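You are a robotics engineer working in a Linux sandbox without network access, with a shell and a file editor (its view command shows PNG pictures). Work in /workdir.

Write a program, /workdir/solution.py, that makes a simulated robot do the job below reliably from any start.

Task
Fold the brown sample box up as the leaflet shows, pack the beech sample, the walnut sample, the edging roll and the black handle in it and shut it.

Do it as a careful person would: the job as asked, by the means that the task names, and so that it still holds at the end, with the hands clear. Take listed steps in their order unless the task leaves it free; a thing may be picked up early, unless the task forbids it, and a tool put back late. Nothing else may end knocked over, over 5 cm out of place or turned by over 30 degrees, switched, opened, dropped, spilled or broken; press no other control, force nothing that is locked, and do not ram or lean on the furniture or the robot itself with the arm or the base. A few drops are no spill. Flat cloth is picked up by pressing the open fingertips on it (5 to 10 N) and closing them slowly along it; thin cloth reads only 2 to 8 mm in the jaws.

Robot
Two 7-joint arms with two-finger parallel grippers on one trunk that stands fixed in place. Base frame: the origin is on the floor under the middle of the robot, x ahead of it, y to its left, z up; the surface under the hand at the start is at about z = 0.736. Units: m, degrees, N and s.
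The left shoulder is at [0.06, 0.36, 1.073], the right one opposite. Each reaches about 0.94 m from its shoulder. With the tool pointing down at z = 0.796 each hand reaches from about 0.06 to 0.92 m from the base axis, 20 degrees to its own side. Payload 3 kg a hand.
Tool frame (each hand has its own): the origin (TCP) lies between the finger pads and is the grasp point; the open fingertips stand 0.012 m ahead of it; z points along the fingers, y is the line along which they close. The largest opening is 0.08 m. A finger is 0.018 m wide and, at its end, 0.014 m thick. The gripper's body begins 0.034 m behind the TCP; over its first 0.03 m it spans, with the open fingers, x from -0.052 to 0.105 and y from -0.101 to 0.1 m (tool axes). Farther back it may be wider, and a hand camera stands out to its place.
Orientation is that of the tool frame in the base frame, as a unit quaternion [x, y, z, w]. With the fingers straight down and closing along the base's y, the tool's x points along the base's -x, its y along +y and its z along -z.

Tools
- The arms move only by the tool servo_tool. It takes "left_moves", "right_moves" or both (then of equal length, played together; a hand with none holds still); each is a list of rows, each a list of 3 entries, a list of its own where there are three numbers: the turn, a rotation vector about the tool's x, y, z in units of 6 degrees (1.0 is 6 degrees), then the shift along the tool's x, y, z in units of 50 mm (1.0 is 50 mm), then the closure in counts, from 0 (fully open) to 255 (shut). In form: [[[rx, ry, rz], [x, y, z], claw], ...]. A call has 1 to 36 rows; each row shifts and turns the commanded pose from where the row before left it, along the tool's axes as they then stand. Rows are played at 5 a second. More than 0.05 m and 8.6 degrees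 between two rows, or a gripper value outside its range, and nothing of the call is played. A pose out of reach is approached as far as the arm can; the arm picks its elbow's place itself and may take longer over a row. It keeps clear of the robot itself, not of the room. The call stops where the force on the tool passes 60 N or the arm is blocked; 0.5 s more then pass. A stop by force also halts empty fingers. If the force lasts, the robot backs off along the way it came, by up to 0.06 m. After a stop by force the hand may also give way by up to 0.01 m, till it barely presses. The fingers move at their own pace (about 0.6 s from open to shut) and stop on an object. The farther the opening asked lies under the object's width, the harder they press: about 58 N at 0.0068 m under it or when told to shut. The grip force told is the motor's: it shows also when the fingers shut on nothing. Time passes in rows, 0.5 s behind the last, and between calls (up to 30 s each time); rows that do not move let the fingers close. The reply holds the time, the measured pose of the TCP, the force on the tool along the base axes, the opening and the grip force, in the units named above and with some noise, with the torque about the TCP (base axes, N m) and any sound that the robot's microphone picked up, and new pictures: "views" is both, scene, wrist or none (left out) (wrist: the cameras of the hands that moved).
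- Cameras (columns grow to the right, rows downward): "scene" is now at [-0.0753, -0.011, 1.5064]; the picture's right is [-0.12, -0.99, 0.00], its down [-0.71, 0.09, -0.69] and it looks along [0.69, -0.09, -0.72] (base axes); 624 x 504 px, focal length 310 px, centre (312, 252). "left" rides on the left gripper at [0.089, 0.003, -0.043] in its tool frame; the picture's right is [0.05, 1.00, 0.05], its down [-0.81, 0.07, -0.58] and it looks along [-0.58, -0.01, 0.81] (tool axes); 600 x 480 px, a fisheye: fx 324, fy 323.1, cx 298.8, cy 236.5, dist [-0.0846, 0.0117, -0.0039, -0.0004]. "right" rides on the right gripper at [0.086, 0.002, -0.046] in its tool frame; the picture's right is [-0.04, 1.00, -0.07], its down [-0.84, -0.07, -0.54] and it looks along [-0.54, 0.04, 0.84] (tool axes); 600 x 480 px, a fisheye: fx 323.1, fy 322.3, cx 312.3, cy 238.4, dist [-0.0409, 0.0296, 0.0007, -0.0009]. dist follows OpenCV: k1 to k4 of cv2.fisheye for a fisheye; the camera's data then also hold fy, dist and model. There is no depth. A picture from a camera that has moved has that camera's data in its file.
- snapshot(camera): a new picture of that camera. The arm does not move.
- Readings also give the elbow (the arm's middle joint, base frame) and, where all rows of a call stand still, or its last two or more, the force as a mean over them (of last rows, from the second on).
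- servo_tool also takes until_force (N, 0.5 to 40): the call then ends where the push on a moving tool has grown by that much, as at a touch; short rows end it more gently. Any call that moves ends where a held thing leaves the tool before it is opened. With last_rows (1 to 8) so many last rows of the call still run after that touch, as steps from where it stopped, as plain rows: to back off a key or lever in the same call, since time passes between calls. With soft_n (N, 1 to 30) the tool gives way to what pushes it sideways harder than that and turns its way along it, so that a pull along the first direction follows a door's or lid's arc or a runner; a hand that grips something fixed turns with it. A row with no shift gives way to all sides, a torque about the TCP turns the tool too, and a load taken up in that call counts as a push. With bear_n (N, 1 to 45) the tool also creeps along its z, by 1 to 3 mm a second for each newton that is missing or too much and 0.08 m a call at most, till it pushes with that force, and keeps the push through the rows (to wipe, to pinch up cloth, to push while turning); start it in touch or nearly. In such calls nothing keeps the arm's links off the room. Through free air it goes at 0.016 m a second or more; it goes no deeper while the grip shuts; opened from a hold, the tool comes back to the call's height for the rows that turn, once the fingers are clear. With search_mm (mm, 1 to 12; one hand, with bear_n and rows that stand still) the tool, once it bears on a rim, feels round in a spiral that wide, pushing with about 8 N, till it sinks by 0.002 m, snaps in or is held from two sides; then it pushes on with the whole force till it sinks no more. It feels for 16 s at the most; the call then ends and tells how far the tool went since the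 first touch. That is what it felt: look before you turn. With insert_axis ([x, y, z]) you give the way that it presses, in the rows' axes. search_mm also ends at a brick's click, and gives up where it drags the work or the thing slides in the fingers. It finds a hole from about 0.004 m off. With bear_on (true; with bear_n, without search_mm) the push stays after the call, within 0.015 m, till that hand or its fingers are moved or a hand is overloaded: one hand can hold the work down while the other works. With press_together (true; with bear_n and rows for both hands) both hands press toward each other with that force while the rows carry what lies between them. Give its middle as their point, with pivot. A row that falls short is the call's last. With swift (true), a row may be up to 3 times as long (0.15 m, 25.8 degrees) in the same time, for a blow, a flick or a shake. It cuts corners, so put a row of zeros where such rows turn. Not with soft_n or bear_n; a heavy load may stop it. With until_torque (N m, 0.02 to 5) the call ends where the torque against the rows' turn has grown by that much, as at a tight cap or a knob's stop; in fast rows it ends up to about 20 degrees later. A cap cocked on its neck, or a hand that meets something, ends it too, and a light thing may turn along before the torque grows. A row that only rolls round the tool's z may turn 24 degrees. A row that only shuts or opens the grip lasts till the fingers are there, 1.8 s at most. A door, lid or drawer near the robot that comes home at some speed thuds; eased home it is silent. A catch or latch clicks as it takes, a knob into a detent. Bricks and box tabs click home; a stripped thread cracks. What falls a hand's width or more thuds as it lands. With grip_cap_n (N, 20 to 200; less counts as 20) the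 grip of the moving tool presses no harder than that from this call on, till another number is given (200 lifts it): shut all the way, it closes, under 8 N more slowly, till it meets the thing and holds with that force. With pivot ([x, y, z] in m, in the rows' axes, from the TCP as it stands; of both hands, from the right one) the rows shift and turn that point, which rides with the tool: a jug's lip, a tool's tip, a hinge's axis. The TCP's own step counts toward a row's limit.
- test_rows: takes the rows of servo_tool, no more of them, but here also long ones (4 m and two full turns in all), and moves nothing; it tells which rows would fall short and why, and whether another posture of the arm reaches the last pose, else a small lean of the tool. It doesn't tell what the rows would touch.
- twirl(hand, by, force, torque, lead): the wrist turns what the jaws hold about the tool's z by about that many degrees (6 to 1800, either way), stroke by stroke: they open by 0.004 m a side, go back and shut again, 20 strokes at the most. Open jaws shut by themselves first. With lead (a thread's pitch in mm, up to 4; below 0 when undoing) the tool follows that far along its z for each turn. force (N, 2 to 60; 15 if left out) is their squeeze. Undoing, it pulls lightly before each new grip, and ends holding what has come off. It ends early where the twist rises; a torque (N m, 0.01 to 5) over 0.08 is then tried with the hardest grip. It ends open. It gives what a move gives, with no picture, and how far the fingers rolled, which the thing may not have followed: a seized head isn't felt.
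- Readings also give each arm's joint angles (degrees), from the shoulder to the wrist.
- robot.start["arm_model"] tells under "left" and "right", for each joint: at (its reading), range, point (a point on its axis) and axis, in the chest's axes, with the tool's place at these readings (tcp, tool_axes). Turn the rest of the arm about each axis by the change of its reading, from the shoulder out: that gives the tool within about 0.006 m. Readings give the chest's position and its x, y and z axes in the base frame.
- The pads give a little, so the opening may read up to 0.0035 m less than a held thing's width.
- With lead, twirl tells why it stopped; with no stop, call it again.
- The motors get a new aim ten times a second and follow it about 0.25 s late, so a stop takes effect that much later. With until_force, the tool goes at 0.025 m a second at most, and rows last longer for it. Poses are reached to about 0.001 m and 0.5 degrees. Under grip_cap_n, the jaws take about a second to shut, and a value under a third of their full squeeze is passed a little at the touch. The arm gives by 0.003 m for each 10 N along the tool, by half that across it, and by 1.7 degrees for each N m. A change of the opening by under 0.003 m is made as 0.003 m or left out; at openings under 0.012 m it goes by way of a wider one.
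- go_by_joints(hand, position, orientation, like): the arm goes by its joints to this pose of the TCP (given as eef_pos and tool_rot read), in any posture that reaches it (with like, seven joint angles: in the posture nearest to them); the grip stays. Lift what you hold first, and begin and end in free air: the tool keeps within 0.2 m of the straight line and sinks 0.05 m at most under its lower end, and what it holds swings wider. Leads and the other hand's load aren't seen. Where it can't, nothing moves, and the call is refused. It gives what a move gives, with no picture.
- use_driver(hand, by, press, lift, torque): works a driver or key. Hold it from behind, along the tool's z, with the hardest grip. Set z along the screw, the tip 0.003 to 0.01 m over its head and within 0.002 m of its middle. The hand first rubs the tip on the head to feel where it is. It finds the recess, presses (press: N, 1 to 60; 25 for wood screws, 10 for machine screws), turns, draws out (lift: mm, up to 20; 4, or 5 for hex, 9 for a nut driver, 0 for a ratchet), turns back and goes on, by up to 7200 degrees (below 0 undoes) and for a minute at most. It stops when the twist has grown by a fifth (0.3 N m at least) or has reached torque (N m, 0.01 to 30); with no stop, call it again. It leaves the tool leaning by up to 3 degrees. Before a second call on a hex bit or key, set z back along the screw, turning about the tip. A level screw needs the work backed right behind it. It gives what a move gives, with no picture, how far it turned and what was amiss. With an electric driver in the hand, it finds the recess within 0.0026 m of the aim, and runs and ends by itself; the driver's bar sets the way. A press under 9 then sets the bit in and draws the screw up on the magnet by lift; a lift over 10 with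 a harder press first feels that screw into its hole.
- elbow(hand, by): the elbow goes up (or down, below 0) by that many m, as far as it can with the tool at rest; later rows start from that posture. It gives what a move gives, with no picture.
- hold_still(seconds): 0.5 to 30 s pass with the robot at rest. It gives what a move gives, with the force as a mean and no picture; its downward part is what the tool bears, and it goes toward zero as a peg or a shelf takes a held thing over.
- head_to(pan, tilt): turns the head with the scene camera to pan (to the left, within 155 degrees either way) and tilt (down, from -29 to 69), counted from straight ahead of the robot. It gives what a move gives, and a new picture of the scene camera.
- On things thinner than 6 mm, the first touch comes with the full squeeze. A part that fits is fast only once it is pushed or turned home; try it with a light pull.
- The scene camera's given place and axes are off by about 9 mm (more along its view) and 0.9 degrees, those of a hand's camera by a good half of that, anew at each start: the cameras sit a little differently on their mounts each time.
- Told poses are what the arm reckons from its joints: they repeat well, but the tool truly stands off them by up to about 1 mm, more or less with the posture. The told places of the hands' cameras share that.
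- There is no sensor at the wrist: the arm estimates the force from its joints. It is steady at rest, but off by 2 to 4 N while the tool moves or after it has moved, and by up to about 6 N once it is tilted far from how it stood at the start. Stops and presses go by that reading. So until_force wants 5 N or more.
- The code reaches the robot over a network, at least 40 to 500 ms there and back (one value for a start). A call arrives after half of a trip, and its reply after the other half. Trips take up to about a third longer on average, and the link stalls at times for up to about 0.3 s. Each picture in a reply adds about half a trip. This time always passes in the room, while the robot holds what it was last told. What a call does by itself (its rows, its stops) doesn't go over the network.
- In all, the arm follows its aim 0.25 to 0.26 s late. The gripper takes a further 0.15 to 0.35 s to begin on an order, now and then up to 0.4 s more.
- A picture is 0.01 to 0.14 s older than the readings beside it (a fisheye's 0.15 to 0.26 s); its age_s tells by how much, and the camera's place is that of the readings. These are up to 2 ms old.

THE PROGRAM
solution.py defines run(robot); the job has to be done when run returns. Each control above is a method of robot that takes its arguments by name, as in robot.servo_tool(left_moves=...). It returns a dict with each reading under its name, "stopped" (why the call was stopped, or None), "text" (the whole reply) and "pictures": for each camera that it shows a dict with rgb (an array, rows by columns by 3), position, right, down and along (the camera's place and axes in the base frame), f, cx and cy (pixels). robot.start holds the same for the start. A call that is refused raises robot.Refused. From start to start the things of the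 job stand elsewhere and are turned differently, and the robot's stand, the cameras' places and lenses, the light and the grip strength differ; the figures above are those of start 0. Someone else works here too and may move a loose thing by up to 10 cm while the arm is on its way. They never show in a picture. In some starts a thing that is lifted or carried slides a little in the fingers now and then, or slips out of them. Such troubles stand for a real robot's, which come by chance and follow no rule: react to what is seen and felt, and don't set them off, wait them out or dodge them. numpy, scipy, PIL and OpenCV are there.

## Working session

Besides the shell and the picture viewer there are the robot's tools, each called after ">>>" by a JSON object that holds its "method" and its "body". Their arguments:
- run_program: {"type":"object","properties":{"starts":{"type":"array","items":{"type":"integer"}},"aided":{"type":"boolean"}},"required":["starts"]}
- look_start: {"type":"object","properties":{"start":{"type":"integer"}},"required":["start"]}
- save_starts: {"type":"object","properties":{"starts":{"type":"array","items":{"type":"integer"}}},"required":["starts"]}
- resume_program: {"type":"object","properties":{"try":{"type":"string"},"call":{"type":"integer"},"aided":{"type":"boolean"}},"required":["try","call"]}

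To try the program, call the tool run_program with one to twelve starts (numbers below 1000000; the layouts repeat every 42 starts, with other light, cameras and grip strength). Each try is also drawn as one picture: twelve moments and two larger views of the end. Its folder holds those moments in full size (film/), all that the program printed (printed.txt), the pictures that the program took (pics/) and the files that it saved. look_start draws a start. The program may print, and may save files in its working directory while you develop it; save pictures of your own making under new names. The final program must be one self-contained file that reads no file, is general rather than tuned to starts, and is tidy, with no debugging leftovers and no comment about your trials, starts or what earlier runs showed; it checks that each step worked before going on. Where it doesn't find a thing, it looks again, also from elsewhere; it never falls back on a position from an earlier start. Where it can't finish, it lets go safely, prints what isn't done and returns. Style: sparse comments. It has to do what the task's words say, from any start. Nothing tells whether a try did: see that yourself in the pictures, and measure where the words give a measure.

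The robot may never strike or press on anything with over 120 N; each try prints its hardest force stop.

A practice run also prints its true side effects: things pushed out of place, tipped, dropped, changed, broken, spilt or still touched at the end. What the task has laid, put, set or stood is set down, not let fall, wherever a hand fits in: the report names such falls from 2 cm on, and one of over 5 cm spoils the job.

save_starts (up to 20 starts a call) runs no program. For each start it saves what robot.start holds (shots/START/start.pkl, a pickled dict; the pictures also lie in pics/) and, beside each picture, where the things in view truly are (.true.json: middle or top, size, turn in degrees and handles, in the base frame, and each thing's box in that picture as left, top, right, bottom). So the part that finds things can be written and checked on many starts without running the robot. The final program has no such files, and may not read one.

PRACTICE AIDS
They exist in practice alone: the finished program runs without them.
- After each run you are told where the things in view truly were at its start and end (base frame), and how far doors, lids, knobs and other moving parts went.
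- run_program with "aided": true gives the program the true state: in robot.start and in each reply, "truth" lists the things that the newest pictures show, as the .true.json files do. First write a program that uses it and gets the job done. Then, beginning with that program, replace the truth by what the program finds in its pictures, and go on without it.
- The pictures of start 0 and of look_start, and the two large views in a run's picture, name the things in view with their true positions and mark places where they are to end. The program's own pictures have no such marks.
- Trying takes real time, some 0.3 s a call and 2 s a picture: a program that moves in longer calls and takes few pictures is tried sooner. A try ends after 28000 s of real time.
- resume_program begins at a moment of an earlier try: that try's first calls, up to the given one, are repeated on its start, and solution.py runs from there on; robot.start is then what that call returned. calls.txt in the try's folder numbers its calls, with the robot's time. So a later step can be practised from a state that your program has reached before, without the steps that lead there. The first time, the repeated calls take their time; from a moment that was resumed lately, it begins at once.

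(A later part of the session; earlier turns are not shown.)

```bash
cd /workdir && cat src/d_job.py
```

```text
SIDES_PLACE, FRONT_PLACE, WINGS_PLACE, LID_PLACE = (540, 110, 100), (500, 140, 128), (660, 100, 100), (550, 70, 10)
SLOTS = {'beech sample': (-16, 40, 274), 'walnut sample': (10, -28, 285),
         'edging roll': (51, 22, 207), 'black handle': (-53, -20, 282)}
SET_SHARE = 0.588
DWELL = 7


def lid_point(back, lid, along, inward=0.0):
    (cb, sb), (c, s) = cs(back), cs(back + lid)
    return np.array([0, END_Y + WALL * cb + along * c - inward * s, CARD / 2 + WALL * sb + along * s + inward * c])


class Job:
    def __init__(self, robot):
        self.rig = Rig(robot)
        self.left, self.right = self.rig.left, self.rig.right
        self.hands = {1: self.left, -1: self.right}
        self.box = pose((0, 0, 736))
        self.folds = dict.fromkeys(PANELS, 0.0)
        self.stand, self.items = None, {}

    # Moving in the box's frame

    @property
    def yaw(self):
        return wrap(heading(self.box), 60)

    def on_bench(self, x, y, yaw):
        return pose((x, y, self.box[2, 3]), rz(yaw))

    def at(self, point, R, jaw=None, tip=TIP):
        return self.box @ pose(point, R, tip), jaw

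    def shift(self, hand, by, **options):
        hand.shift(self.box[:3, :3] @ np.array(by, float), **options)

    def height(self, hand, tip=TIP):
        return apply(hand.pose, tip)[2] - self.box[2, 3]

    def rise(self, hand, height=130):
        if self.height(hand) < height - 2:
            hand.shift(UP * (height + self.box[2, 3] - apply(hand.aim, TIP)[2]))

    def rest(self, *hands):
        for hand in hands:
            self.rise(hand)
        self.rig.move({hand: hand.route(pose((440, 560 * hand.side, self.box[2, 3] + 260), down(180)), 80)
                       for hand in hands})

    def require(self, holds, problem):
        if not holds:
            raise Failed(problem)

    # Holding and moving the box

    def touch(self, hand, spot, R, jaw=30):
        """Sets the fingertips on a flat panel, which also tells the bench's height."""
        tip = (9 if R[2, 0] < -0.05 else 0, 0, 12)
        hand.move(self.at((*spot, 60), R, jaw, tip), self.at((*spot, 12), R, jaw, tip))
        hand.move(self.at((*spot, 0), R, jaw, tip), step=1.5)
        for _ in range(5):
            if hand.give[2] > 1.8:
                break
            hand.shift(-3 * UP, step=1.5)
        self.require(hand.give[2] > 1.8, 'the fingers did not meet the card')
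        self.box[2, 3] += self.height(hand, tip) - CARD

    def hold(self, hand, spot, R, against=(0, 0), force=33):
        free = hand.force
        self.touch(hand, spot, R)
        hand.shift(-force / 3 * UP, step=4)
        felt = self.box[:3, :3].T @ hand.force
        deeper = np.clip((force - felt[2] + free[2]) / 2.5, -3, 19 - hand.give[2])
        self.shift(hand, (*(felt[:2] + 3 * np.array(against)) / 3.5, -deeper), step=3)

    def pinch(self, s, y, azimuth, lean=0, z=30):
        hand, R = self.hands[s], down(azimuth, lean)
        hand.move(self.at((s * 90, y, 80), R, 50), self.at((s * 88, y, z), R, 50), step=20)
        hand.move(self.at((s * SIDE_X, y, z), R, 25))
        hand.grip(0, grip_cap_n=30, may_stop=True)
        self.require(1 < hand.gap < 6, 'the side wall is not between the fingers')

    def let_go(self, hand, height=90):
        hand.grip(50, may_stop=True)
        self.rise(hand, height)

    def carry(self, place):
        hand, first, last = self.right, self.box, self.on_bench(*place)
        grasp = inverse(first) @ hand.aim
        count = 1 + int(max(abs(place[2] - self.yaw) / 4, np.linalg.norm(last[:3, 3] - first[:3, 3]) / 15))
        hand.move(*[(pose(UP) @ blend(first, last, k / count) @ grasp, None) for k in range(1, count + 1)],
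                  may_stop=True)
        reached = hand.aim @ inverse(grasp)
        self.box = self.on_bench(*reached[:2, 3], heading(reached))

    def first_place(self):
        return (np.interp(self.yaw, (60, 100, 145), (580, 540, 500)),
                np.interp(self.yaw, (20, 70, 110, 145), (150, 110, 110, 130)), self.yaw)

    def slide_blank(self):
        hand, goal = self.left, self.on_bench(*self.first_place())
        for _ in range(3):
            R = down(180 - self.yaw, 15)
            hand.travel(*self.at((0, 30, 150), down(180 - self.yaw), 80))
            self.look(hand)
            way = goal[:3, 3] - self.box[:3, 3]
            if np.hypot(*way[:2]) < 25:
                return
            self.hold(hand, (0, 30), R, force=22)
            way[2] = 0
            hand.shift(way, step=10)
            self.box = pose(way) @ self.box
            self.rise(hand, 40)

    # Folding

    def hinge(self, name, along, azimuth):
        """Gives waypoints for the shut fingers' inner edge: (out from the crease, up, roll outward)."""
        _, crease, direction, _ = PANELS[name]
        frame = pose((crease[0] or along, crease[1] or along, 0), rz(direction))
        tip = (0, -14 * np.sign(cs(azimuth - direction)[1]), 12)
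        return lambda out, up, roll=0: (self.box @ frame @ pose((out, 0, up), ry(roll) @ down(azimuth - direction), tip), 0)

    def lever(self, hand, name, spot, width, squeeze):
        """Lifts a flat panel's edge by the friction of a fingertip pressed against it."""
        outward = self.box[:3, :3] @ rz(PANELS[name][2])[:, 0]
        hand.move(spot(width + 10, 60), spot(width + 10, 8))
        hand.move(spot(width + 10, -2), step=1.2)
        bench = self.height(hand)
        hand.move(spot(width + 7, bench - 0.5), step=3)
        free, reach = hand.force @ outward, width - 2
        for _ in range(6):
            hand.move(spot(reach, bench - 1), step=3)
            give = hand.give @ outward
            pressed = (give + (hand.force @ outward - free) / 3.4) / 2
            if pressed > squeeze:
                break
            reach -= squeeze + 0.9 - max(pressed, 0)
        crease, radius = reach + give - width, width - give

        def arc(angle, extra=0):
            c, s = cs(angle)
            return spot(crease + (radius + extra) * c + CARD * s, bench - 1.2 + (radius + extra) * s, 0.15 * angle)

        hand.move(*[arc(angle) for angle in range(6, 49, 6)], *[arc(48)] * 12)
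        lifted = hand.give @ outward > 1
        hand.move(arc(36, 2), arc(26, 6), spot(crease + width + 6, 12, 8))
        self.box = pose(crease * outward) @ self.box
        return lifted

    def fold_over(self, hand, spot, width, top, dwell=DWELL):
        """Pushes a lifted panel on to the angle `top` and keeps it there while the crease sets."""
        def push(angle):
            c, s = cs(angle)
            roll = np.interp(angle, (20, 50, 95, 125, 160), (14, 22, 26, 24, 17))
            return spot((width - 10) * c + 1.5 * s, 1.5 + (width - 10) * s - 1.5 * c, roll)

        hand.move(spot(width + 4, 6, 10), spot(width - 6, 7, 12), *map(push, np.linspace(20, top - 12, 9)), step=6)
        hand.move(push(top), step=3)
        self.rig.wait(dwell)
        hand.move(*map(push, np.linspace(top, top / 2, 5)), step=10)
        hand.move(spot(40, 40, 25), spot(45, 80, 10), spot(35, 110))

    def stand_up(self, hand, name, along, azimuth, width, top, goal):
        spot = self.hinge(name, along, azimuth)
        hand.travel(*spot(width + 10, 110))
        self.look(hand)
        for squeeze in (3, 4, 5):
            if self.lever(hand, name, spot, width, squeeze):
                break
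        self.fold_over(hand, spot, width, top)
        self.folds[name] = goal
        self.look(hand, name)

    def fold_sides(self):
        left, right = self.left, self.right
        azimuth, spot = 90 if self.yaw > 75 else 270, (55, np.interp(self.yaw, (-20, 20), (55, 22)))
        left.travel(*self.at((*spot, 130), down(30), 80))
        self.look(left)
        self.hold(left, spot, down(30, 17), (-1, 0))
        self.stand_up(right, ('side', -1), -50, azimuth, WALL, 161, 90)
        self.rest(left)
        self.pinch(-1, -30, azimuth)
        self.carry(SIDES_PLACE)
        self.let_go(right)
        right.travel(*self.at((-40, 35, 130), down(150), 80))
        self.look(right, ('side', -1))
        self.hold(right, (-40, 35), down(150), (1, 0))
        self.stand_up(left, ('side', 1), -52, 90, WALL, 161, 90)
        self.shift(left, (60, 0, 0))
        self.rise(right, 100)
        self.shift(right, (-100, 0, 0))

    def fold_ear(self, s, e, top):
        hand, outward = self.hands[s], np.array([0.0, e, 0.0])
        c, sn = cs(86)
        upward, inward = np.array([s * c, 0, sn]), np.array([-s * sn, 0, c])

        def push(angle, up, roll, jaw, off=0, radius=43):
            c, sn = cs(angle)
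            behind = 1.5 + off + 7 * abs(c) + 9 * abs(sn)
            point = (s * SIDE_X, e * EAR_Y, 1.5) + up * upward + radius * (c * outward + sn * inward)
            return self.at(point + behind * (sn * outward - c * inward), ry(s * roll) @ down(90), jaw,
                           (0, -s * (jaw / 2 + 7), 12))

        def over(angle, up=25):
            return push(angle, up, 5, 52, radius=40)

        hand.move(push(-30, 85, 19, 0, 10), push(-30, 21, 19, 0, 10), step=20)
        hand.move(*[push(angle, 21, 19, 0) for angle in range(-30, 81, 10)])
        hand.move(push(88, 24, 8, 0), push(88, 24, 6, 26), *[push(88, 24, 5, 52)] * 2)
        hand.move(*map(over, np.linspace(100, top, 6)))
        self.rig.wait(DWELL)
        hand.move(*map(over, np.linspace(top, 60, 6)), over(60, 100))
        self.folds['ear', s, e] = 90
        self.look(hand, ('side', s), ('ear', s, e))

    def fold_ears(self):
        for e in (-1, 1):
            self.rig.move({hand: hand.route(*self.at((s * 160, -s * e * 90, 120), down(90), 50))
                           for s, hand in self.hands.items()})
            self.left.settle()
            self.right.settle()
            self.look(self.hands[-e], ('side', 1), ('side', -1))
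            self.pinch(1, -e * 45, 90)
            self.fold_ear(-1, e, 153 + 3 * e)
            self.pinch(-1, e * 45, 90)
            self.let_go(self.left)
            self.fold_ear(1, -e, 153 - 3 * e)
            self.let_go(self.right)
            self.rig.move({hand: [(pose(self.box[:3, 0] * s * 70) @ hand.aim, None)] for s, hand in self.hands.items()})

    def fold_front(self):
        left, right = self.left, self.right
        self.rest(left)
        right.travel(*self.at((-30, 0, 130), down(90), 80))
        self.look(right, *[name for name in PANELS if name[0] in ('side', 'ear')])
        self.pinch(-1, 45, 90, 20)
        self.carry(FRONT_PLACE)
        holding = right.aim

        def outer(x, y, z, roll, jaw):
            return self.at((x, y, z), rx(roll) @ down(0), jaw, (0, -jaw / 2 - 14, 12))

        def inner(y, z, roll, jaw, closed=None):
            return self.at((30, y, z), rx(roll) @ down(0), jaw if closed is None else closed, (0, jaw / 2, 12))

        def lift(by):
            return pose(self.box[:3, :3] @ (0.08 * max(by, 0), 0, by)) @ holding, None

        def wall(angle):
            radius, (c, s) = np.interp(angle, (15, 40, 60, 90), (93, 91, 91, 92)), cs(angle)
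            return outer(np.interp(angle, (30, 90), (-18, 30)), -END_Y - radius * c, radius * s,
                         min(30, 0.4 * angle + 17), np.interp(angle, (45, 85), (0, 44)))

        def rim(angle):
            c, s = cs(angle)
            return outer(30, -83 + 42 * s - 1.5 * c, 50.4 + 42 * c + 1.5 * s, 30, 44)

        left.travel(*self.at((40, -200, 120), down(0), 80))
        self.look(left, ('side', 1))
        self.rig.move({left: [outer(-18, -195, 60, 20, 0), outer(-18, -195, 13, 20, 0)], right: [lift(0), lift(40)]},
                      step=15)
        left.move(outer(-18, -178, 13, 20, 0), step=5)
        self.rig.move({left: [outer(-18, -173, 22, 22, 0)], right: [lift(-4)]}, step=5)
        left.move(*map(wall, range(15, 86, 5)))
        left.move(*map(rim, range(6, 61, 6)))
        for step in ((-88, 38, 30, 44), (-86, 32, 26, 44), (-86, 30, 18, 44), (-86, 28, 10, 39), (-85, 26, 0, 34),
                     (-84, 20, 0, 28), (-84, 10, -3, 28)):
            left.move(inner(*step), step=6, swing=4, grip_cap_n=200)
            self.require(left.give[2] < 9, 'the inner wall jams')
        clicks = self.rig.clicks
        left.move(*[inner(-83, 10, -3, 20, 0)] * 3, may_stop=True)
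        left.move(*[inner(-83, 10, 0, jaw, 0) for jaw in (14, 14, 14, 10, 10)], may_stop=True)
        left.move(*[inner(-83, 10, 0, 10, 0)] * 3, grip_cap_n=20, may_stop=True)
        for z in (0, -4, -7, -10):
            left.move(inner(-83, z, 0, 10, 0), step=1.5, may_stop=True)
            if left.force[2] > 38:
                break
        left.grip(40, may_stop=True)
        self.require(self.rig.clicks > clicks, 'the tabs did not click home')
        self.folds.update(front=90, top=90, inner=90)
        self.rise(left)
        self.look(left)
        self.rest(left)
        self.let_go(right)

    def move_box(self, place, azimuth):
        right = self.right
        right.travel(*self.at((-70, 0, 130), down(azimuth), 80))
        self.look(right)
        self.pinch(-1, 0, azimuth)
        self.carry(place)
        self.let_go(right)

    def fold_wings(self):
        left, right = self.left, self.right
        self.move_box(WINGS_PLACE, 90)
        right.travel(*self.at((-180, 220, 130), down(90)))
        left.travel(*self.at((68, 200, 130), down(0), 80))
        self.look(left)
        self.hold(left, (68, 200), down(0, 18), (-1, 0))
        self.stand_up(right, ('wing', -1), 235, 90, 42.1, 158, 92)
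        self.rise(left)
        self.shift(left, (110, 30, 0))
        right.travel(*self.at((-50, 170, 130), down(180), 80))
        self.look(right, ('wing', -1))
        self.hold(right, (-50, 160), down(180, 15), (1, 0))
        self.stand_up(left, ('wing', 1), 245, 90, 42.1, 158, 92)
        self.rest(left)
        self.rise(right)

    def fold_flap(self):
        left, right = self.left, self.right
        self.move_box(LID_PLACE, 270)
        right.travel(*self.at((0, 150, 130), down(270), 80))
        self.look(right, ('wing', 1), ('wing', -1))
        self.hold(right, (0, 145), down(270, 10), (0, 1))
        self.stand_up(left, 'flap', 0, 180, 41.9, 102, 60)
        self.shift(left, (0, 60, 20))
        self.rise(right)

    def behind_lid(self, back, lid, roll, along, jaw=0):
        """The left fingers under the lid: by their shanks while it is low, then by their tips."""
        R = rx(-roll) @ down(180)
        if back + lid + roll < 90:
            point = lid_point(back, lid, 155, -1.5) + (155 - along) * R[:, 2]
        else:
            point = lid_point(back, lid, along, -1.5)
        return self.at(point, R, jaw, (0, -13 - jaw / 2, 12))

    def lid_swing(self, back, jaw=0):
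        return self.behind_lid(back, 0, np.interp(back, (25, 40), (50, 58)),
                               np.interp(back, (25, 45, 90), (140, 120, 85)), jaw)

    def fold_back(self):
        left, right = self.left, self.right
        right.travel(*self.at((-70, -20, 130), down(270), 80))
        self.look(right)
        self.pinch(-1, -40, 270, z=33)
        holding, edge = right.aim, apply(self.box, (0, -83, 0))

        def tipped(angle, waypoint):
            return pose(edge, turn(angle * self.box[:3, 0]), edge) @ waypoint[0], waypoint[1]

        def under(angle, back, lid, along):
            return tipped(angle, self.behind_lid(back, lid, 58 + angle, along))

        self.rig.move({right: [tipped(angle, (holding, None)) for angle in range(4, 29, 4)],
                       left: [self.at((0, 330, 120), rx(-58) @ down(180), 0)]})
        left.move(under(28, -14, 0, 170), under(28, -14, 0, 140), under(28, -3, 0, 138), step=15)
        shares = np.linspace(0, 1, 9)[1:]
        self.rig.move({right: [tipped(28 - 28 * u, (holding, None)) for u in shares],
                       left: [under(28 - 28 * u, 43 * u - 3, 8 * u, 138 - 18 * u) for u in shares]}, step=5)
        right.shift(-3 * UP)
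        left.move(*[self.behind_lid(back, 8, 58, np.interp(back, (40, 85), (120, 85))) for back in range(45, 91, 5)])
        self.rig.wait(DWELL)
        left.move(*map(self.lid_swing, range(90, 24, -5)))
        left.move(self.at((0, 340, 120), rx(-45) @ down(180)), self.at((0, 380, 130), down(180)))
        self.let_go(right, 130)
        self.folds['back'] = 42
        self.look(right, 'back')

    # Packing

    def obstacles(self, name):
        return [self.stand] + [item for other, item in self.items.items() if other != name]

    def grasps(self, name, leans):
        """Yields (cost, pose in the item's frame, opening, width) for the ways to take an item."""
        length, width, height = self.items[name].size
        if name == 'edging roll':
            ways = [(azimuth, width, 0) for azimuth in range(0, 360, 20)]
        elif name == 'black handle':
            skews = (0, 20, -20, 40, -40) if any(leans) else (0,)
            ways = [(end + skew, (width + 18 * abs(cs(skew)[1])) / cs(skew)[0], abs(skew) / 2)
                    for end in (0, 180) for skew in skews]
        else:
            ways = [(0, width, 0), (180, width, 0)] + [(90, length, 8), (270, length, 8)] * any(leans)
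        for azimuth, span, cost in ways:
            for lean in leans:
                for spare in (30, 14):
                    grasp = pose((0, 0, 0.36 * height), down(azimuth, lean), (9 * np.sign(lean), 0, 12))
                    grasp[:2, 3] -= apply(grasp, (0, 0, 6))[:2]
                    yield cost + abs(lean) / 2 + (spare < 20) * 4, grasp, min(80, span + spare)

    def best_grasp(self, name, leans=(0,)):
        item, options = self.items[name], []
        for cost, grasp, jaw in self.grasps(name, leans):
            T = item.frame @ grasp
            room = clearance(apply(T, gripper_points(jaw)), self.obstacles(name))
            if room > 1:
                twist = abs(wrap(heading(T), 250) - 250)
                options.append((cost + 2 * max(0, 12 - room) + twist / 40, grasp, jaw))
        for _, grasp, jaw in sorted(options, key=lambda option: option[0]):
            T = item.frame @ grasp
            if all(self.right.posture(P) is not None for P in (T, self.above(T))):
                return grasp, jaw
        return None

    @staticmethod
    def above(T):
        return pose(30 * UP) @ T @ pose((0, 0, -70))

    def work_zone(self):
        """Distance map (5 mm cells from x = 0, y = -700) to all that the box and the fingers will sweep."""
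        outline = np.array([(*corner, 0) for panel in PANELS.values() for corner in panel[3]])
        stops = [self.box] + [self.on_bench(*place) for place in
                              (self.first_place(), SIDES_PLACE, FRONT_PLACE, WINGS_PLACE, LID_PLACE)]
        shapes = [apply(stops[1], [(-175, -62, 0), (-175, -38, 0), (0, -50, 0)]),
                  apply(stops[4], [(-163, 193, 0), (-163, 217, 0), (0, 205, 0)])]
        for leg, (first, last) in enumerate(zip(stops, stops[1:])):
            shape = outline if leg < 3 else np.maximum(outline, (-200, -85, 0))
            shapes += [apply(blend(first, last, share), shape) for share in np.linspace(0, 1, 16)]
        free = np.ones((280, 240), np.uint8)
        for shape in shapes:
            cv2.fillConvexPoly(free, cv2.convexHull(np.round((shape[:, :2] + (0, 700)) / 5).astype(np.int32)), 0)
        distance = 5 * cv2.distanceTransform(free, cv2.DIST_L2, 5)
        return lambda points: map_coordinates(distance, [(points[:, 1] + 700) / 5, points[:, 0] / 5], order=1).min()

    def parking(self, name, grasp, zone):
        item, options = self.items[name], []
        rightmost = min([-140] + [other.place[1] for other in self.items.values()])
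        fingers = apply(grasp, gripper_points(min(80, item.size[0] + 12)))
        twist = heading(grasp)
        for x in range(440, 790, 20):
            for y in np.arange(-80, rightmost - 1, -15):
                for azimuth in (180, 225, 270, 315, 360):
                    spot = Block(self.on_bench(x, y, azimuth - twist), item.size)
                    points = spot.points()
                    if zone(points) < 22:
                        continue
                    room = min(clearance(points, self.obstacles(name)) - 8,
                               clearance(apply(spot.frame, fingers), self.obstacles(name)))
                    if room > 4:
                        way = np.linalg.norm(spot.place - item.place)
                        turned = abs(azimuth - wrap(heading(item.frame @ grasp), 250))
                        options.append((way + turned / 3 + 6 * max(0, 30 - room), spot))
        for _, spot in sorted(options, key=lambda option: option[0]):
            upright = pose(spot.place + (25, 0, 0), down(250), TIP)
            if all(self.right.posture(T) is not None for T in (spot.frame @ grasp, upright)):
                return spot
        return None

    def pick(self, name, leans=(0,)):
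        hand = self.right
        for _ in range(4):
            plan = self.best_grasp(name, leans)
            self.require(plan, f'the {name} cannot be reached')
            before = self.items[name]
            hand.travel(self.above(before.frame @ plan[0]), 80)
            self.find_item(name)
            if np.linalg.norm(self.items[name].place - before.place) < 12:
                break
        grasp, jaw = self.best_grasp(name, leans) or plan
        T = self.items[name].frame @ grasp
        hand.move(*hand.route(self.above(T), jaw), (T @ pose((0, 0, -22)), jaw), step=20)
        hand.move((T, jaw), step=5)
        hand.grip(0, grip_cap_n=30)
        self.require(hand.gap > 4, f'the {name} is not between the fingers')
        return grasp

    def put(self, T):
        hand = self.right
        hand.move((pose(8 * UP) @ T, None), step=12)
        hand.move((pose(-0.5 * UP) @ T, None), step=1.5)
        hand.grip(min(80, hand.gap + 9))
        self.rise(hand, 100)

    def clear_bench(self):
        """Sets aside what lies in the way of the folding or too far off for an upright grasp."""
        hand, zone = self.right, self.work_zone()
        leans = (0, 12, -15, -25, -35, -42)
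        for _ in range(8):
            todo = [name for name, item in self.items.items() if zone(item.points()) < 12 or not self.best_grasp(name)]
            plans = {name: self.best_grasp(name, leans) for name in todo}
            name = next((name for name in todo if plans[name] and self.parking(name, plans[name][0], zone)), None)
            if name is None:
                break
            grasp = self.pick(name, leans)
            spot = self.parking(name, grasp, zone)
            hand.shift(32 * UP, step=15)
            hand.move(*hand.route(pose(32 * UP) @ spot.frame @ grasp), step=25)
            self.put(spot.frame @ grasp)
            self.items[name] = spot
            self.find_item(name)
        self.require(not todo, 'there is no room to fold the box')
        self.rest(hand)

    def pack(self, name):
        hand = self.right
        grasp = self.pick(name)
        x, y, azimuth = SLOTS[name]
        spot = self.box @ pose((x, y, CARD), rz(azimuth - heading(grasp)))
        hand.shift(68 * UP, step=20)
        hand.move(*hand.route(pose(65 * UP) @ spot @ grasp), step=30)
        self.put(spot @ grasp)
        self.items[name] = Block(spot, self.items[name].size)
        hand.travel(*self.at((0, 10, 130), down(270), 80))
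        self.look(hand, 'back')

    # Shutting

    def shut(self):
        left, right = self.left, self.right

        def cradle(angle):
            """The open left jaws astride the lid's crease: one finger on the back wall, one on the lid."""
            c, s = cs(180 - angle)
            roll = 180 - angle + np.degrees(np.arcsin((12.3 * c - 1.5 * s) / 80))
            return self.at((0, END_Y + 1.5, 40), rx(-roll) @ down(180), 80, (0, 40, 12))

        def tuck(angle, flap, radius=31, off=1.5):
            c, s = cs(flap)
            point = lid_point(90, angle - 90, FLAP_Y - LID_Y) + (0, radius * c + off * s, radius * s - off * c)
            return self.at(point, down(270, 25), 0, (-9, 0, 12))

        right.travel(*self.at((-86, -40, 130), down(270)))
        self.pinch(-1, -40, 270, 25, 35)
        right.shift(-3 * UP)
        left.settle()
        left.move(self.at((0, 340, 110), rx(-45) @ down(180), 0),
                  *[self.lid_swing(back, np.interp(back, (40, 80), (0, 80))) for back in range(25, 91, 5)])
        left.move(*[self.behind_lid(90, lid, 58, 84, 80) for lid in range(5, 31, 5)])
        left.move(cradle(125), cradle(128))
        self.rig.wait(3)
        right.grip(50, may_stop=True)
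        right.move(*[self.at(point, down(270, 25)) for point in ((-86, -75, 75), (-86, -200, 110), (0, -200, 110))])
        left.move(*map(cradle, (132, 138, 144, 150, 157)), step=4)
        self.folds.update(back=90, lid=64)
        self.look(right, 'lid', 'flap')
        right.move(tuck(157, 200, off=12), step=20)
        right.move(*[tuck(157, flap) for flap in (210, 220, 230, 240, 250, 262)], step=4)
        for angle, flap, radius in ((160, 264, 31), (163, 266, 29), (166, 267, 22), (169, 267, 15)):
            self.rig.move({left: [cradle(angle)], right: [tuck(angle, flap, radius)]}, step=3)
        self.shift(right, (0, -30, 15))
        left.move(cradle(175), cradle(180), step=3)
        self.rig.wait(DWELL)
        self.shift(left, (0, 10, 25))
        self.rest(left)
        self.folds.update(lid=90, flap=90)
        right.travel(*self.at((0, -110, 130), down(270, 10), 80))
        self.look(right, 'lid')
        self.rest(right)

    def steps(self):
        yield 'finding the things', self.survey
        yield 'making room', self.clear_bench
        yield 'placing the blank', self.slide_blank
        yield 'folding the sides', self.fold_sides
        yield 'folding the ears', self.fold_ears
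        yield 'folding the front wall', self.fold_front
        yield 'folding the lid wings', self.fold_wings
        yield 'folding the lid flap', self.fold_flap
        yield 'folding the back wall', self.fold_back
        for name in SLOTS:
            yield f'packing the {name}', lambda name=name: self.pack(name)
        yield 'shutting the box', self.shut
```

```bash
cd /workdir && cat src/z_dev.py; cat dev/p; cat dev/lk.py; cat dev/v1.py
```

```text
# ---------------------------------------------------------------- development only
import os, pickle, time, glob, traceback, sys
from scipy.spatial import cKDTree
sys.path.insert(0,'/workdir'); sys.path.insert(0,'/workdir/dev')
from lib import true_pose
np.set_printoptions(precision=1,suppress=True,linewidth=200)
LOG=['log.txt']
def log(*a):
    with open(LOG[0],'a') as f: print(*a,file=f)
TN={'right side':('side',1),'left side':('side',-1),'right front ear':('ear',1,-1),'left front ear':('ear',-1,-1),'right back ear':('ear',1,1),'left back ear':('ear',-1,1),'front wall':'front','wall top':'top','inner wall':'inner','back wall':'back','lid':'lid','right lid wing':('wing',1),'left lid wing':('wing',-1),'lid flap':'flap'}
def short(k): return k if isinstance(k,str) else k[0]+''.join('+' if v>0 else '-' for v in k[1:])
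def true_item(t,z):
    s=1000*np.array(t['size']); s=(s[1],s[2],s[0]) if 'handle' in t['name'] else (s[1],s[0],s[2])
    return Block(pose((*(1000*np.array(t['centre'][:2])),z),rz(t['yaw']+90)),s)
def stand_block(x,y,yaw,z): return Block(pose((x,y,z),rz(yaw)@ry(27),(-100,0,0)),(200,420,297))
def true_stand(t,z):
    yaw=t['yaw']+90; c,s=cs(yaw); return stand_block(1000*t['centre'][0]-96*c,1000*t['centre'][1]-96*s,yaw,z)
def arm_balls(h,q):
    T,P,A=h.forward(q); f=A[4]*np.sign(A[4]@(P[4]-P[3])); z=T[:3,2]
    side=A[5]*np.sign(A[5]@np.cross(P[6]-P[5],z))*-h.side
    seg=lambda a,b,r:np.c_[np.linspace(a,b,6),np.full(6,r)]
    G=apply(T,gripper_points(h.jaw))[::3]
    return np.r_[seg(P[3]-A[3]*60,P[3]+A[3]*60,60),seg(P[4]-f*310,P[4]-f*210,60),seg(P[4]-f*200+side*60,P[4]+side*85,35),seg(P[5]-side*10,P[5]+side*70,50),seg(P[6]-z*150,P[6]-z*20,47)]
NARROW=np.concatenate([shell(*b) for b in BODY[:3]+BRACKET])
def gpts(j): return np.concatenate([NARROW]+[shell(*b) for b in finger_blocks(j)])
class DevRig(Rig):
    def __init__(s,robot):
        super().__init__(robot); s.n=0; s.T={}; s.seen={}; s.old={}; s.worst={}; s.note(robot.start); s.job=None; s.trace=[]
    def note(s,rep):
        for t in rep.get('truth') or []: s.T[t['name']]=t; s.seen[t['name']]=s.n
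        if rep.get('truth'): s.trep=rep
    def true_folds(s): return {v:s.T['brown sample box '+k]['now'] for k,v in TN.items() if s.seen.get('brown sample box '+k)==s.n}
    def call(s,tool,**kw):
        s.n+=1; rep=super().call(tool,**kw); s.note(rep)
        for l in rep['text'].split('\n'):
            if 'out of reach' in l and 'short by' in l: log('  !',s.n,l[:10],l[58:170])
            if 'heard' in l: log('  !',s.n,l[:100])
        if rep.get('stopped'): log('  !',s.n,'STOP',rep['stopped'][:120])
        if s.job:
            j=s.job; R=j.box[:3,:3].T; out='%d %s %s t%.0f'%(s.n,[f.name for f in traceback.extract_stack() if f.name not in('call','move','shift','grip','wait','<lambda>')][-1],tool[:5],s.reply['time_s'])
            def ch(k,v,tol):
                if k in s.old and np.max(np.abs(np.array(v)-s.old[k]))<tol: return False
                s.old[k]=np.array(v); return True
            out+=''.join(' %s=%.0f'%(short(k),v) for k,v in s.true_folds().items() if ch(k,v,1.5))
            if s.seen.get('brown sample box')==s.n:
                t=s.T['brown sample box']; v=[*apply(inverse(j.box),1000*np.array(t['centre'])),wrap(t['yaw']-j.yaw),t['tilt']]
                if ch('box',v,1.5): out+=' box %.0f %.0f %.0f y%.0f t%.0f'%tuple(v)
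            for h in (s.left,s.right):
                if ch(h.name+'e',R@h.give,1.2): out+=' %s:e %.1f %.1f %.1f'%(h.name[0],*(R@h.give))
                if ch(h.name+'F',R@h.force,4): out+=' %s:F %.0f %.0f %.0f'%(h.name[0],*(R@h.force))
                if ch(h.name+'g',h.gap,0.4) and abs(h.gap-h.jaw)>1.8: out+=' %s:g%.1f'%(h.name[0],h.gap)
            with open(LOG[0].replace('log','trace'),'a') as f: print(out,file=f)
            a,b=arm_balls(s.left,s.left.joints),arm_balls(s.right,s.right.joints)
            s.low('arms',(np.linalg.norm(a[:,None,:3]-b[None,:,:3],axis=2)-a[:,3:]-b[:,3]).min())
            for h in (s.left,s.right): s.low('elbow',(h.forward(h.joints)[1][3][2]-j.box[2,3])/5); s.low('q5',-abs(h.joints[4]))
        return rep
    def low(s,k,v):
        if v<s.worst.get(k,(1e9,))[0]: s.worst[k]=(round(float(v)),s.n)
    def move(s,paths,**kw):
        if s.job:
            cur={h:(h.aim,h.jaw) for h in (s.left,s.right)}
            for i in range(max(map(len,paths.values()))):
                new=dict(cur)
                for h,p in paths.items(): w=p[min(i,len(p)-1)]; new[h]=(w[0],cur[h][1] if w[1] is None else w[1])
                n=1+int(max(np.linalg.norm(new[h][0][:3,3]-cur[h][0][:3,3])+2*np.linalg.norm(turn_vector((inverse(new[h][0])@cur[h][0])[:3,:3])) for h in cur)/40)
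                for t in np.linspace(0,1,n+1)[1:]:
                    G=[apply(blend(cur[h][0],new[h][0],t),gpts(new[h][1])[::2]) for h in cur]
                    if np.linalg.norm(G[0].mean(0)-G[1].mean(0))<300: s.low('grips',cKDTree(G[0]).query(G[1],distance_upper_bound=40)[0].min().clip(0,99))
                    for g in G:
                        s.low('body',g[:len(NARROW)//2,2].min()-s.job.box[2,3])
                        if s.job.stand: s.low('stand',s.job.stand.distance(g))
                        if s.job.items and 'pack' not in s.job.stage and 'room' not in s.job.stage and 'shut' not in s.job.stage: s.low('items',clearance(g,s.job.items.values()))
                cur=new
        return super().move(paths,**kw)
RealRig=Rig; Rig=DevRig
class TruthJob(Job):
    stage=''
    def record(s,kind,hand,*info):
        rig=s.rig; rep=rig.call('snapshot',camera=hand.name if hand else 'scene'); pic=rep['pictures'][hand.name if hand else 'scene']
        pic=dict(pic,rgb=cv2.imencode('.png',pic['rgb'])[1])
        os.makedirs('looks',exist_ok=True)
        pickle.dump(dict(kind=kind,stage=s.stage,hand=hand and hand.name,info=info,pic=pic,poses={h.name:(h.pose,h.gap) for h in (s.left,s.right)},box=s.box,folds=dict(s.folds),truth=rep.get('truth'),T=rig.T),open('looks/%03d.pkl'%rig.n,'wb'))
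        return rep
    def set_box(s,rep):
        x=true_pose(rep)
        if x is None: log('  ! box not in view',s.rig.n); return
        new=s.on_bench(1000*x[0],1000*x[1],x[2]); d=inverse(s.box)@new; s.box=new
        if np.hypot(*d[:2,3])>4 or abs(heading(d))>2: log('  ',s.rig.n,'box moved',d[:2,3],round(heading(d),1))
    def look(s,hand,*panels):
        s.set_box(s.record('look',hand,*panels)); f=s.rig.true_folds(); s.folds.update(f)
        if panels: s.res+=['%s=%.0f'%(short(k),f.get(k,-999)) for k in panels]
    def find_item(s,name):
        s.record('item',s.right,name); old=s.items[name]; s.items[name]=true_item(s.rig.T[name],s.box[2,3])
        d=np.linalg.norm(old.place-s.items[name].place)
        if d>6: log('  ',s.rig.n,name,'moved %.0f'%d)
    def survey(s):
        L,R=s.left,s.right
        s.rest(L,R); L.settle(); R.settle(); s.rig.call('head_to',pan=3,tilt=48); rep=s.record('scene',None)
        s.box[2,3]=1000*s.rig.T['brown sample box']['foot_top_z'][0]+1; s.set_box(rep); z=s.box[2,3]
        c=np.minimum(apply(s.box,(0,60,190)),(640,1e3,2e3))
        for az in (200,50):
            L.travel(pose(c,down(az),TIP),80); s.record('blank',L)
        L.travel(*s.at((0,30,130),down(180-s.yaw))); s.look(L); s.touch(L,(0,30),down(180-s.yaw)); log('  z',round(s.box[2,3]-z+1,1)); s.rest(L)
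        for x,y,az in ((540,-180,180),(700,-150,180),(620,0,280)):
            R.travel(pose((x,y,z+200),down(az),TIP),80); s.record('survey',R)
        s.items={n:true_item(s.rig.T[n],s.box[2,3]) for n in SLOTS}; s.stand=true_stand(s.rig.T['leaflet'],z)
def run(robot,cls=None,until=None):
    job=(cls or DEVJOB)(robot); rig=job.rig; rig.job=job; first=0; t0=time.time(); st=robot.start
    key=lambda r:np.r_[r['left_eef_pos'],r['right_eef_pos'],r['time_s']/1000]
    if st['time_s']>1:
        d,f=min(((pickle.load(open(f,'rb')),f) for f in glob.glob('/workdir/runs/*/ck_*.pkl')),key=lambda x:np.linalg.norm(x[0]['key']-key(st)))
        log('resumed',f); first=d['step']; rig.n=d['n']; rig.T=d['T']; rig.clicks=d['clicks']
        job.__dict__.update(d['job']); job.items={k:Block(*v) for k,v in d['items'].items()}; job.stand=Block(*d['stand'])
        for h in (job.left,job.right): h.aim,h.jaw,h.mount=d[h.name]
    for i,(name,step) in enumerate(job.steps()):
        if i<first: continue
        if i>(until or UNTIL): break
        job.stage=name; job.res=[]; rig.worst={}; err=None
        try: step()
        except Failed as e: err=e
        except Exception: err=traceback.format_exc()
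        lim=dict(arms=45,grips=15,body=20,stand=20,items=10,elbow=50,q5=-100)
        log(i,name[-14:],'c%d t%.0f'%(rig.n+1,rig.reply['time_s']),*job.res,*['%s%s'%(k,v) for k,v in rig.worst.items() if v[0]<lim[k]])
        if err:
            log('FAILED',err)
            for c in ('scene','left','right'): rig.call('snapshot',camera=c)
            break
        rig.wait(0.5)
        if LOG[0]=='log.txt': pickle.dump(dict(key=key(rig.reply),step=i+1,n=rig.n,T=rig.T,clicks=rig.clicks,job={k:v for k,v in job.__dict__.items() if k not in('rig','left','right','hands','items','stand')},items={k:(v.frame,v.size) for k,v in job.items.items()},stand=(job.stand.frame,job.stand.size),**{h.name:(h.aim,h.jaw,h.mount) for h in (job.left,job.right)}),open('ck_%d.pkl'%i,'wb'))
    log('real %.0f'%(time.time()-t0))
DEVJOB=TruthJob; UNTIL=99
#!/bin/bash
d=$(ls -d /workdir/runs/* | sort -V | tail -${1:-1})
for x in $d; do echo "== $x"; cat $x/log.txt 2>/dev/null || cat $x/printed.txt; done
import sys,glob,pickle,cv2,numpy as np,os
def load(f):
    d=pickle.load(open(f,'rb')); d['pic']['rgb']=cv2.imdecode(d['pic']['rgb'],1); d['n']=int(os.path.basename(f)[:3]); d['run']=f.split('/')[-3]; return d
def looks(run): return [load(f) for f in sorted(glob.glob(f'/workdir/runs/{run}/looks/*.pkl'))]
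def sheet(ims,cols,size,name='/workdir/dev/a.png'):
    w,h=size; W=np.zeros((-(-len(ims)//cols)*h,cols*w,3),np.uint8)
    for i,(im,t) in enumerate(ims):
        im=cv2.resize(np.ascontiguousarray(im),size,interpolation=cv2.INTER_AREA if im.shape[1]>w else cv2.INTER_CUBIC); cv2.putText(im,t,(3,12),0,0.42,(255,255,0)); W[i//cols*h:i//cols*h+h,i%cols*w:i%cols*w+w]=im
    cv2.imwrite(name,W[...,::-1])
if __name__=='__main__':
    L=looks(sys.argv[1]); a,b=int(sys.argv[2]),int(sys.argv[3]); c=int(sys.argv[4])
    sheet([(d['pic']['rgb'][::-1,::-1] if d['hand'] else d['pic']['rgb'],'%d %s %s'%(d['n'],d['hand'],d['kind'])) for d in L if a<=d['n']<=b],c,(1560//c,1248//c))
import sys,time; sys.path.insert(0,'/workdir/dev'); sys.path.insert(0,'/workdir')
from lk import *
from solution import *
FLAT=dict.fromkeys(PANELS,0.0)
def hidden(d):
    out=[]
    for h,(T,g) in d['poses'].items():
        for b in finger_blocks(g)+(BODY+BRACKET)*(h!=d['hand']): out.append(apply(T,shell(*(np.array(b)+(-4,4)),spacing=30)))
    return out
def view(d,mount=np.eye(4)): return View(d['pic'],mount,hidden(d))
def tbox(d):
    x=true_pose(d)
    return None if x is None else pose((1000*x[0],1000*x[1],0),rz(x[2]))
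def err(T,d):
    t=tbox(d)
    if t is None: return np.full(3,np.nan)
    e=inverse(t)@T; return np.array([*e[:2,3],heading(e)])
def draw(v,marks,k=1):
    im=cv2.resize(v.lens['rgb'],None,fx=k,fy=k,interpolation=cv2.INTER_CUBIC); im=np.clip(im*(110/np.mean(im)),0,255).astype(np.uint8)
    im[cv2.resize(v.clear,None,fx=k,fy=k)==0]//=2
    for p,m in zip(v.project(marks[:,:3]),marks): cv2.circle(im,tuple(np.round(((p+.5)*k-.5)*4).astype(int).tolist()),5,(0,255,255) if m[6] else (0,255,0),-1,cv2.LINE_AA,2)
    return im[::-1,::-1] if 'dist' in v.lens else im
def calib(L,verbose=True):
    z=[d for d in L if d['kind']=='survey'][0]['box'][2,3]; t0=time.time()
    sc=view(L[0]); fm=box_marks(FLAT,1000*UP)
    B,s=locate(sc,fm,pose((600,120,736)),300,15,np.arange(0,360,6),3.0)
    S,ss=locate(sc,STAND_MARKS,pose((850,150,736)),300,12,np.arange(-12,13,4),2.0)
    V={h:[view(d) for d in L if d['hand']==h and d['kind'] in ('blank','survey')] for h in ('left','right')}
    B0=B.copy(); B[2,3]=z; t1=time.time(); B,c=calibrate(V,B)
    if verbose: print(L[0]['run'],'scene',err(B0,L[0]),'%.2f'%s,'stand',S[:2,3],'%.1f %.2f'%(heading(S),ss),'cal',err(B,L[1]),'%.2f'%c,'t %.1f %.1f'%(t1-t0,time.time()-t1),*[np.r_[V[h][0].mount[:3,3],turn_vector(V[h][0].mount[:3,:3])] for h in V])
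    return B,V,sc,S
if __name__=='__main__':
    acc=0;w=0; X,Y=np.meshgrid(np.arange(-145,145,.36),np.arange(-195,335,.36),indexing='ij')
    for r in ('052_start0','052_start3','052_start5','052_start11'):
        L=looks(r); B,V,sc,S=calib(L)
        for v in V['left']+V['right']:
            P=apply(B,np.dstack([X,Y,X*0+3])); px=v.project(P); k=sample(v.clear,px)/np.linalg.norm(P-v.frame[:3,3],axis=2)**4
            acc=acc+sample(v.colour[...,1]-np.median(sample(v.colour[...,1],px)[k>0]),px)*k; w=w+k
    im=cv2.cvtColor(np.clip(np.exp(acc/w)*170,0,255).astype(np.uint8),cv2.COLOR_GRAY2BGR); np.save('/tmp/mosaic.npy',acc/w)
    for m in box_marks(FLAT,1000*UP,spacing=3): cv2.circle(im,(int(round((m[1]+195)/.36)),int(round((m[0]+145)/.36))),1,(0,0,255),-1)
    cv2.imwrite('/workdir/dev/a.png',im)
```

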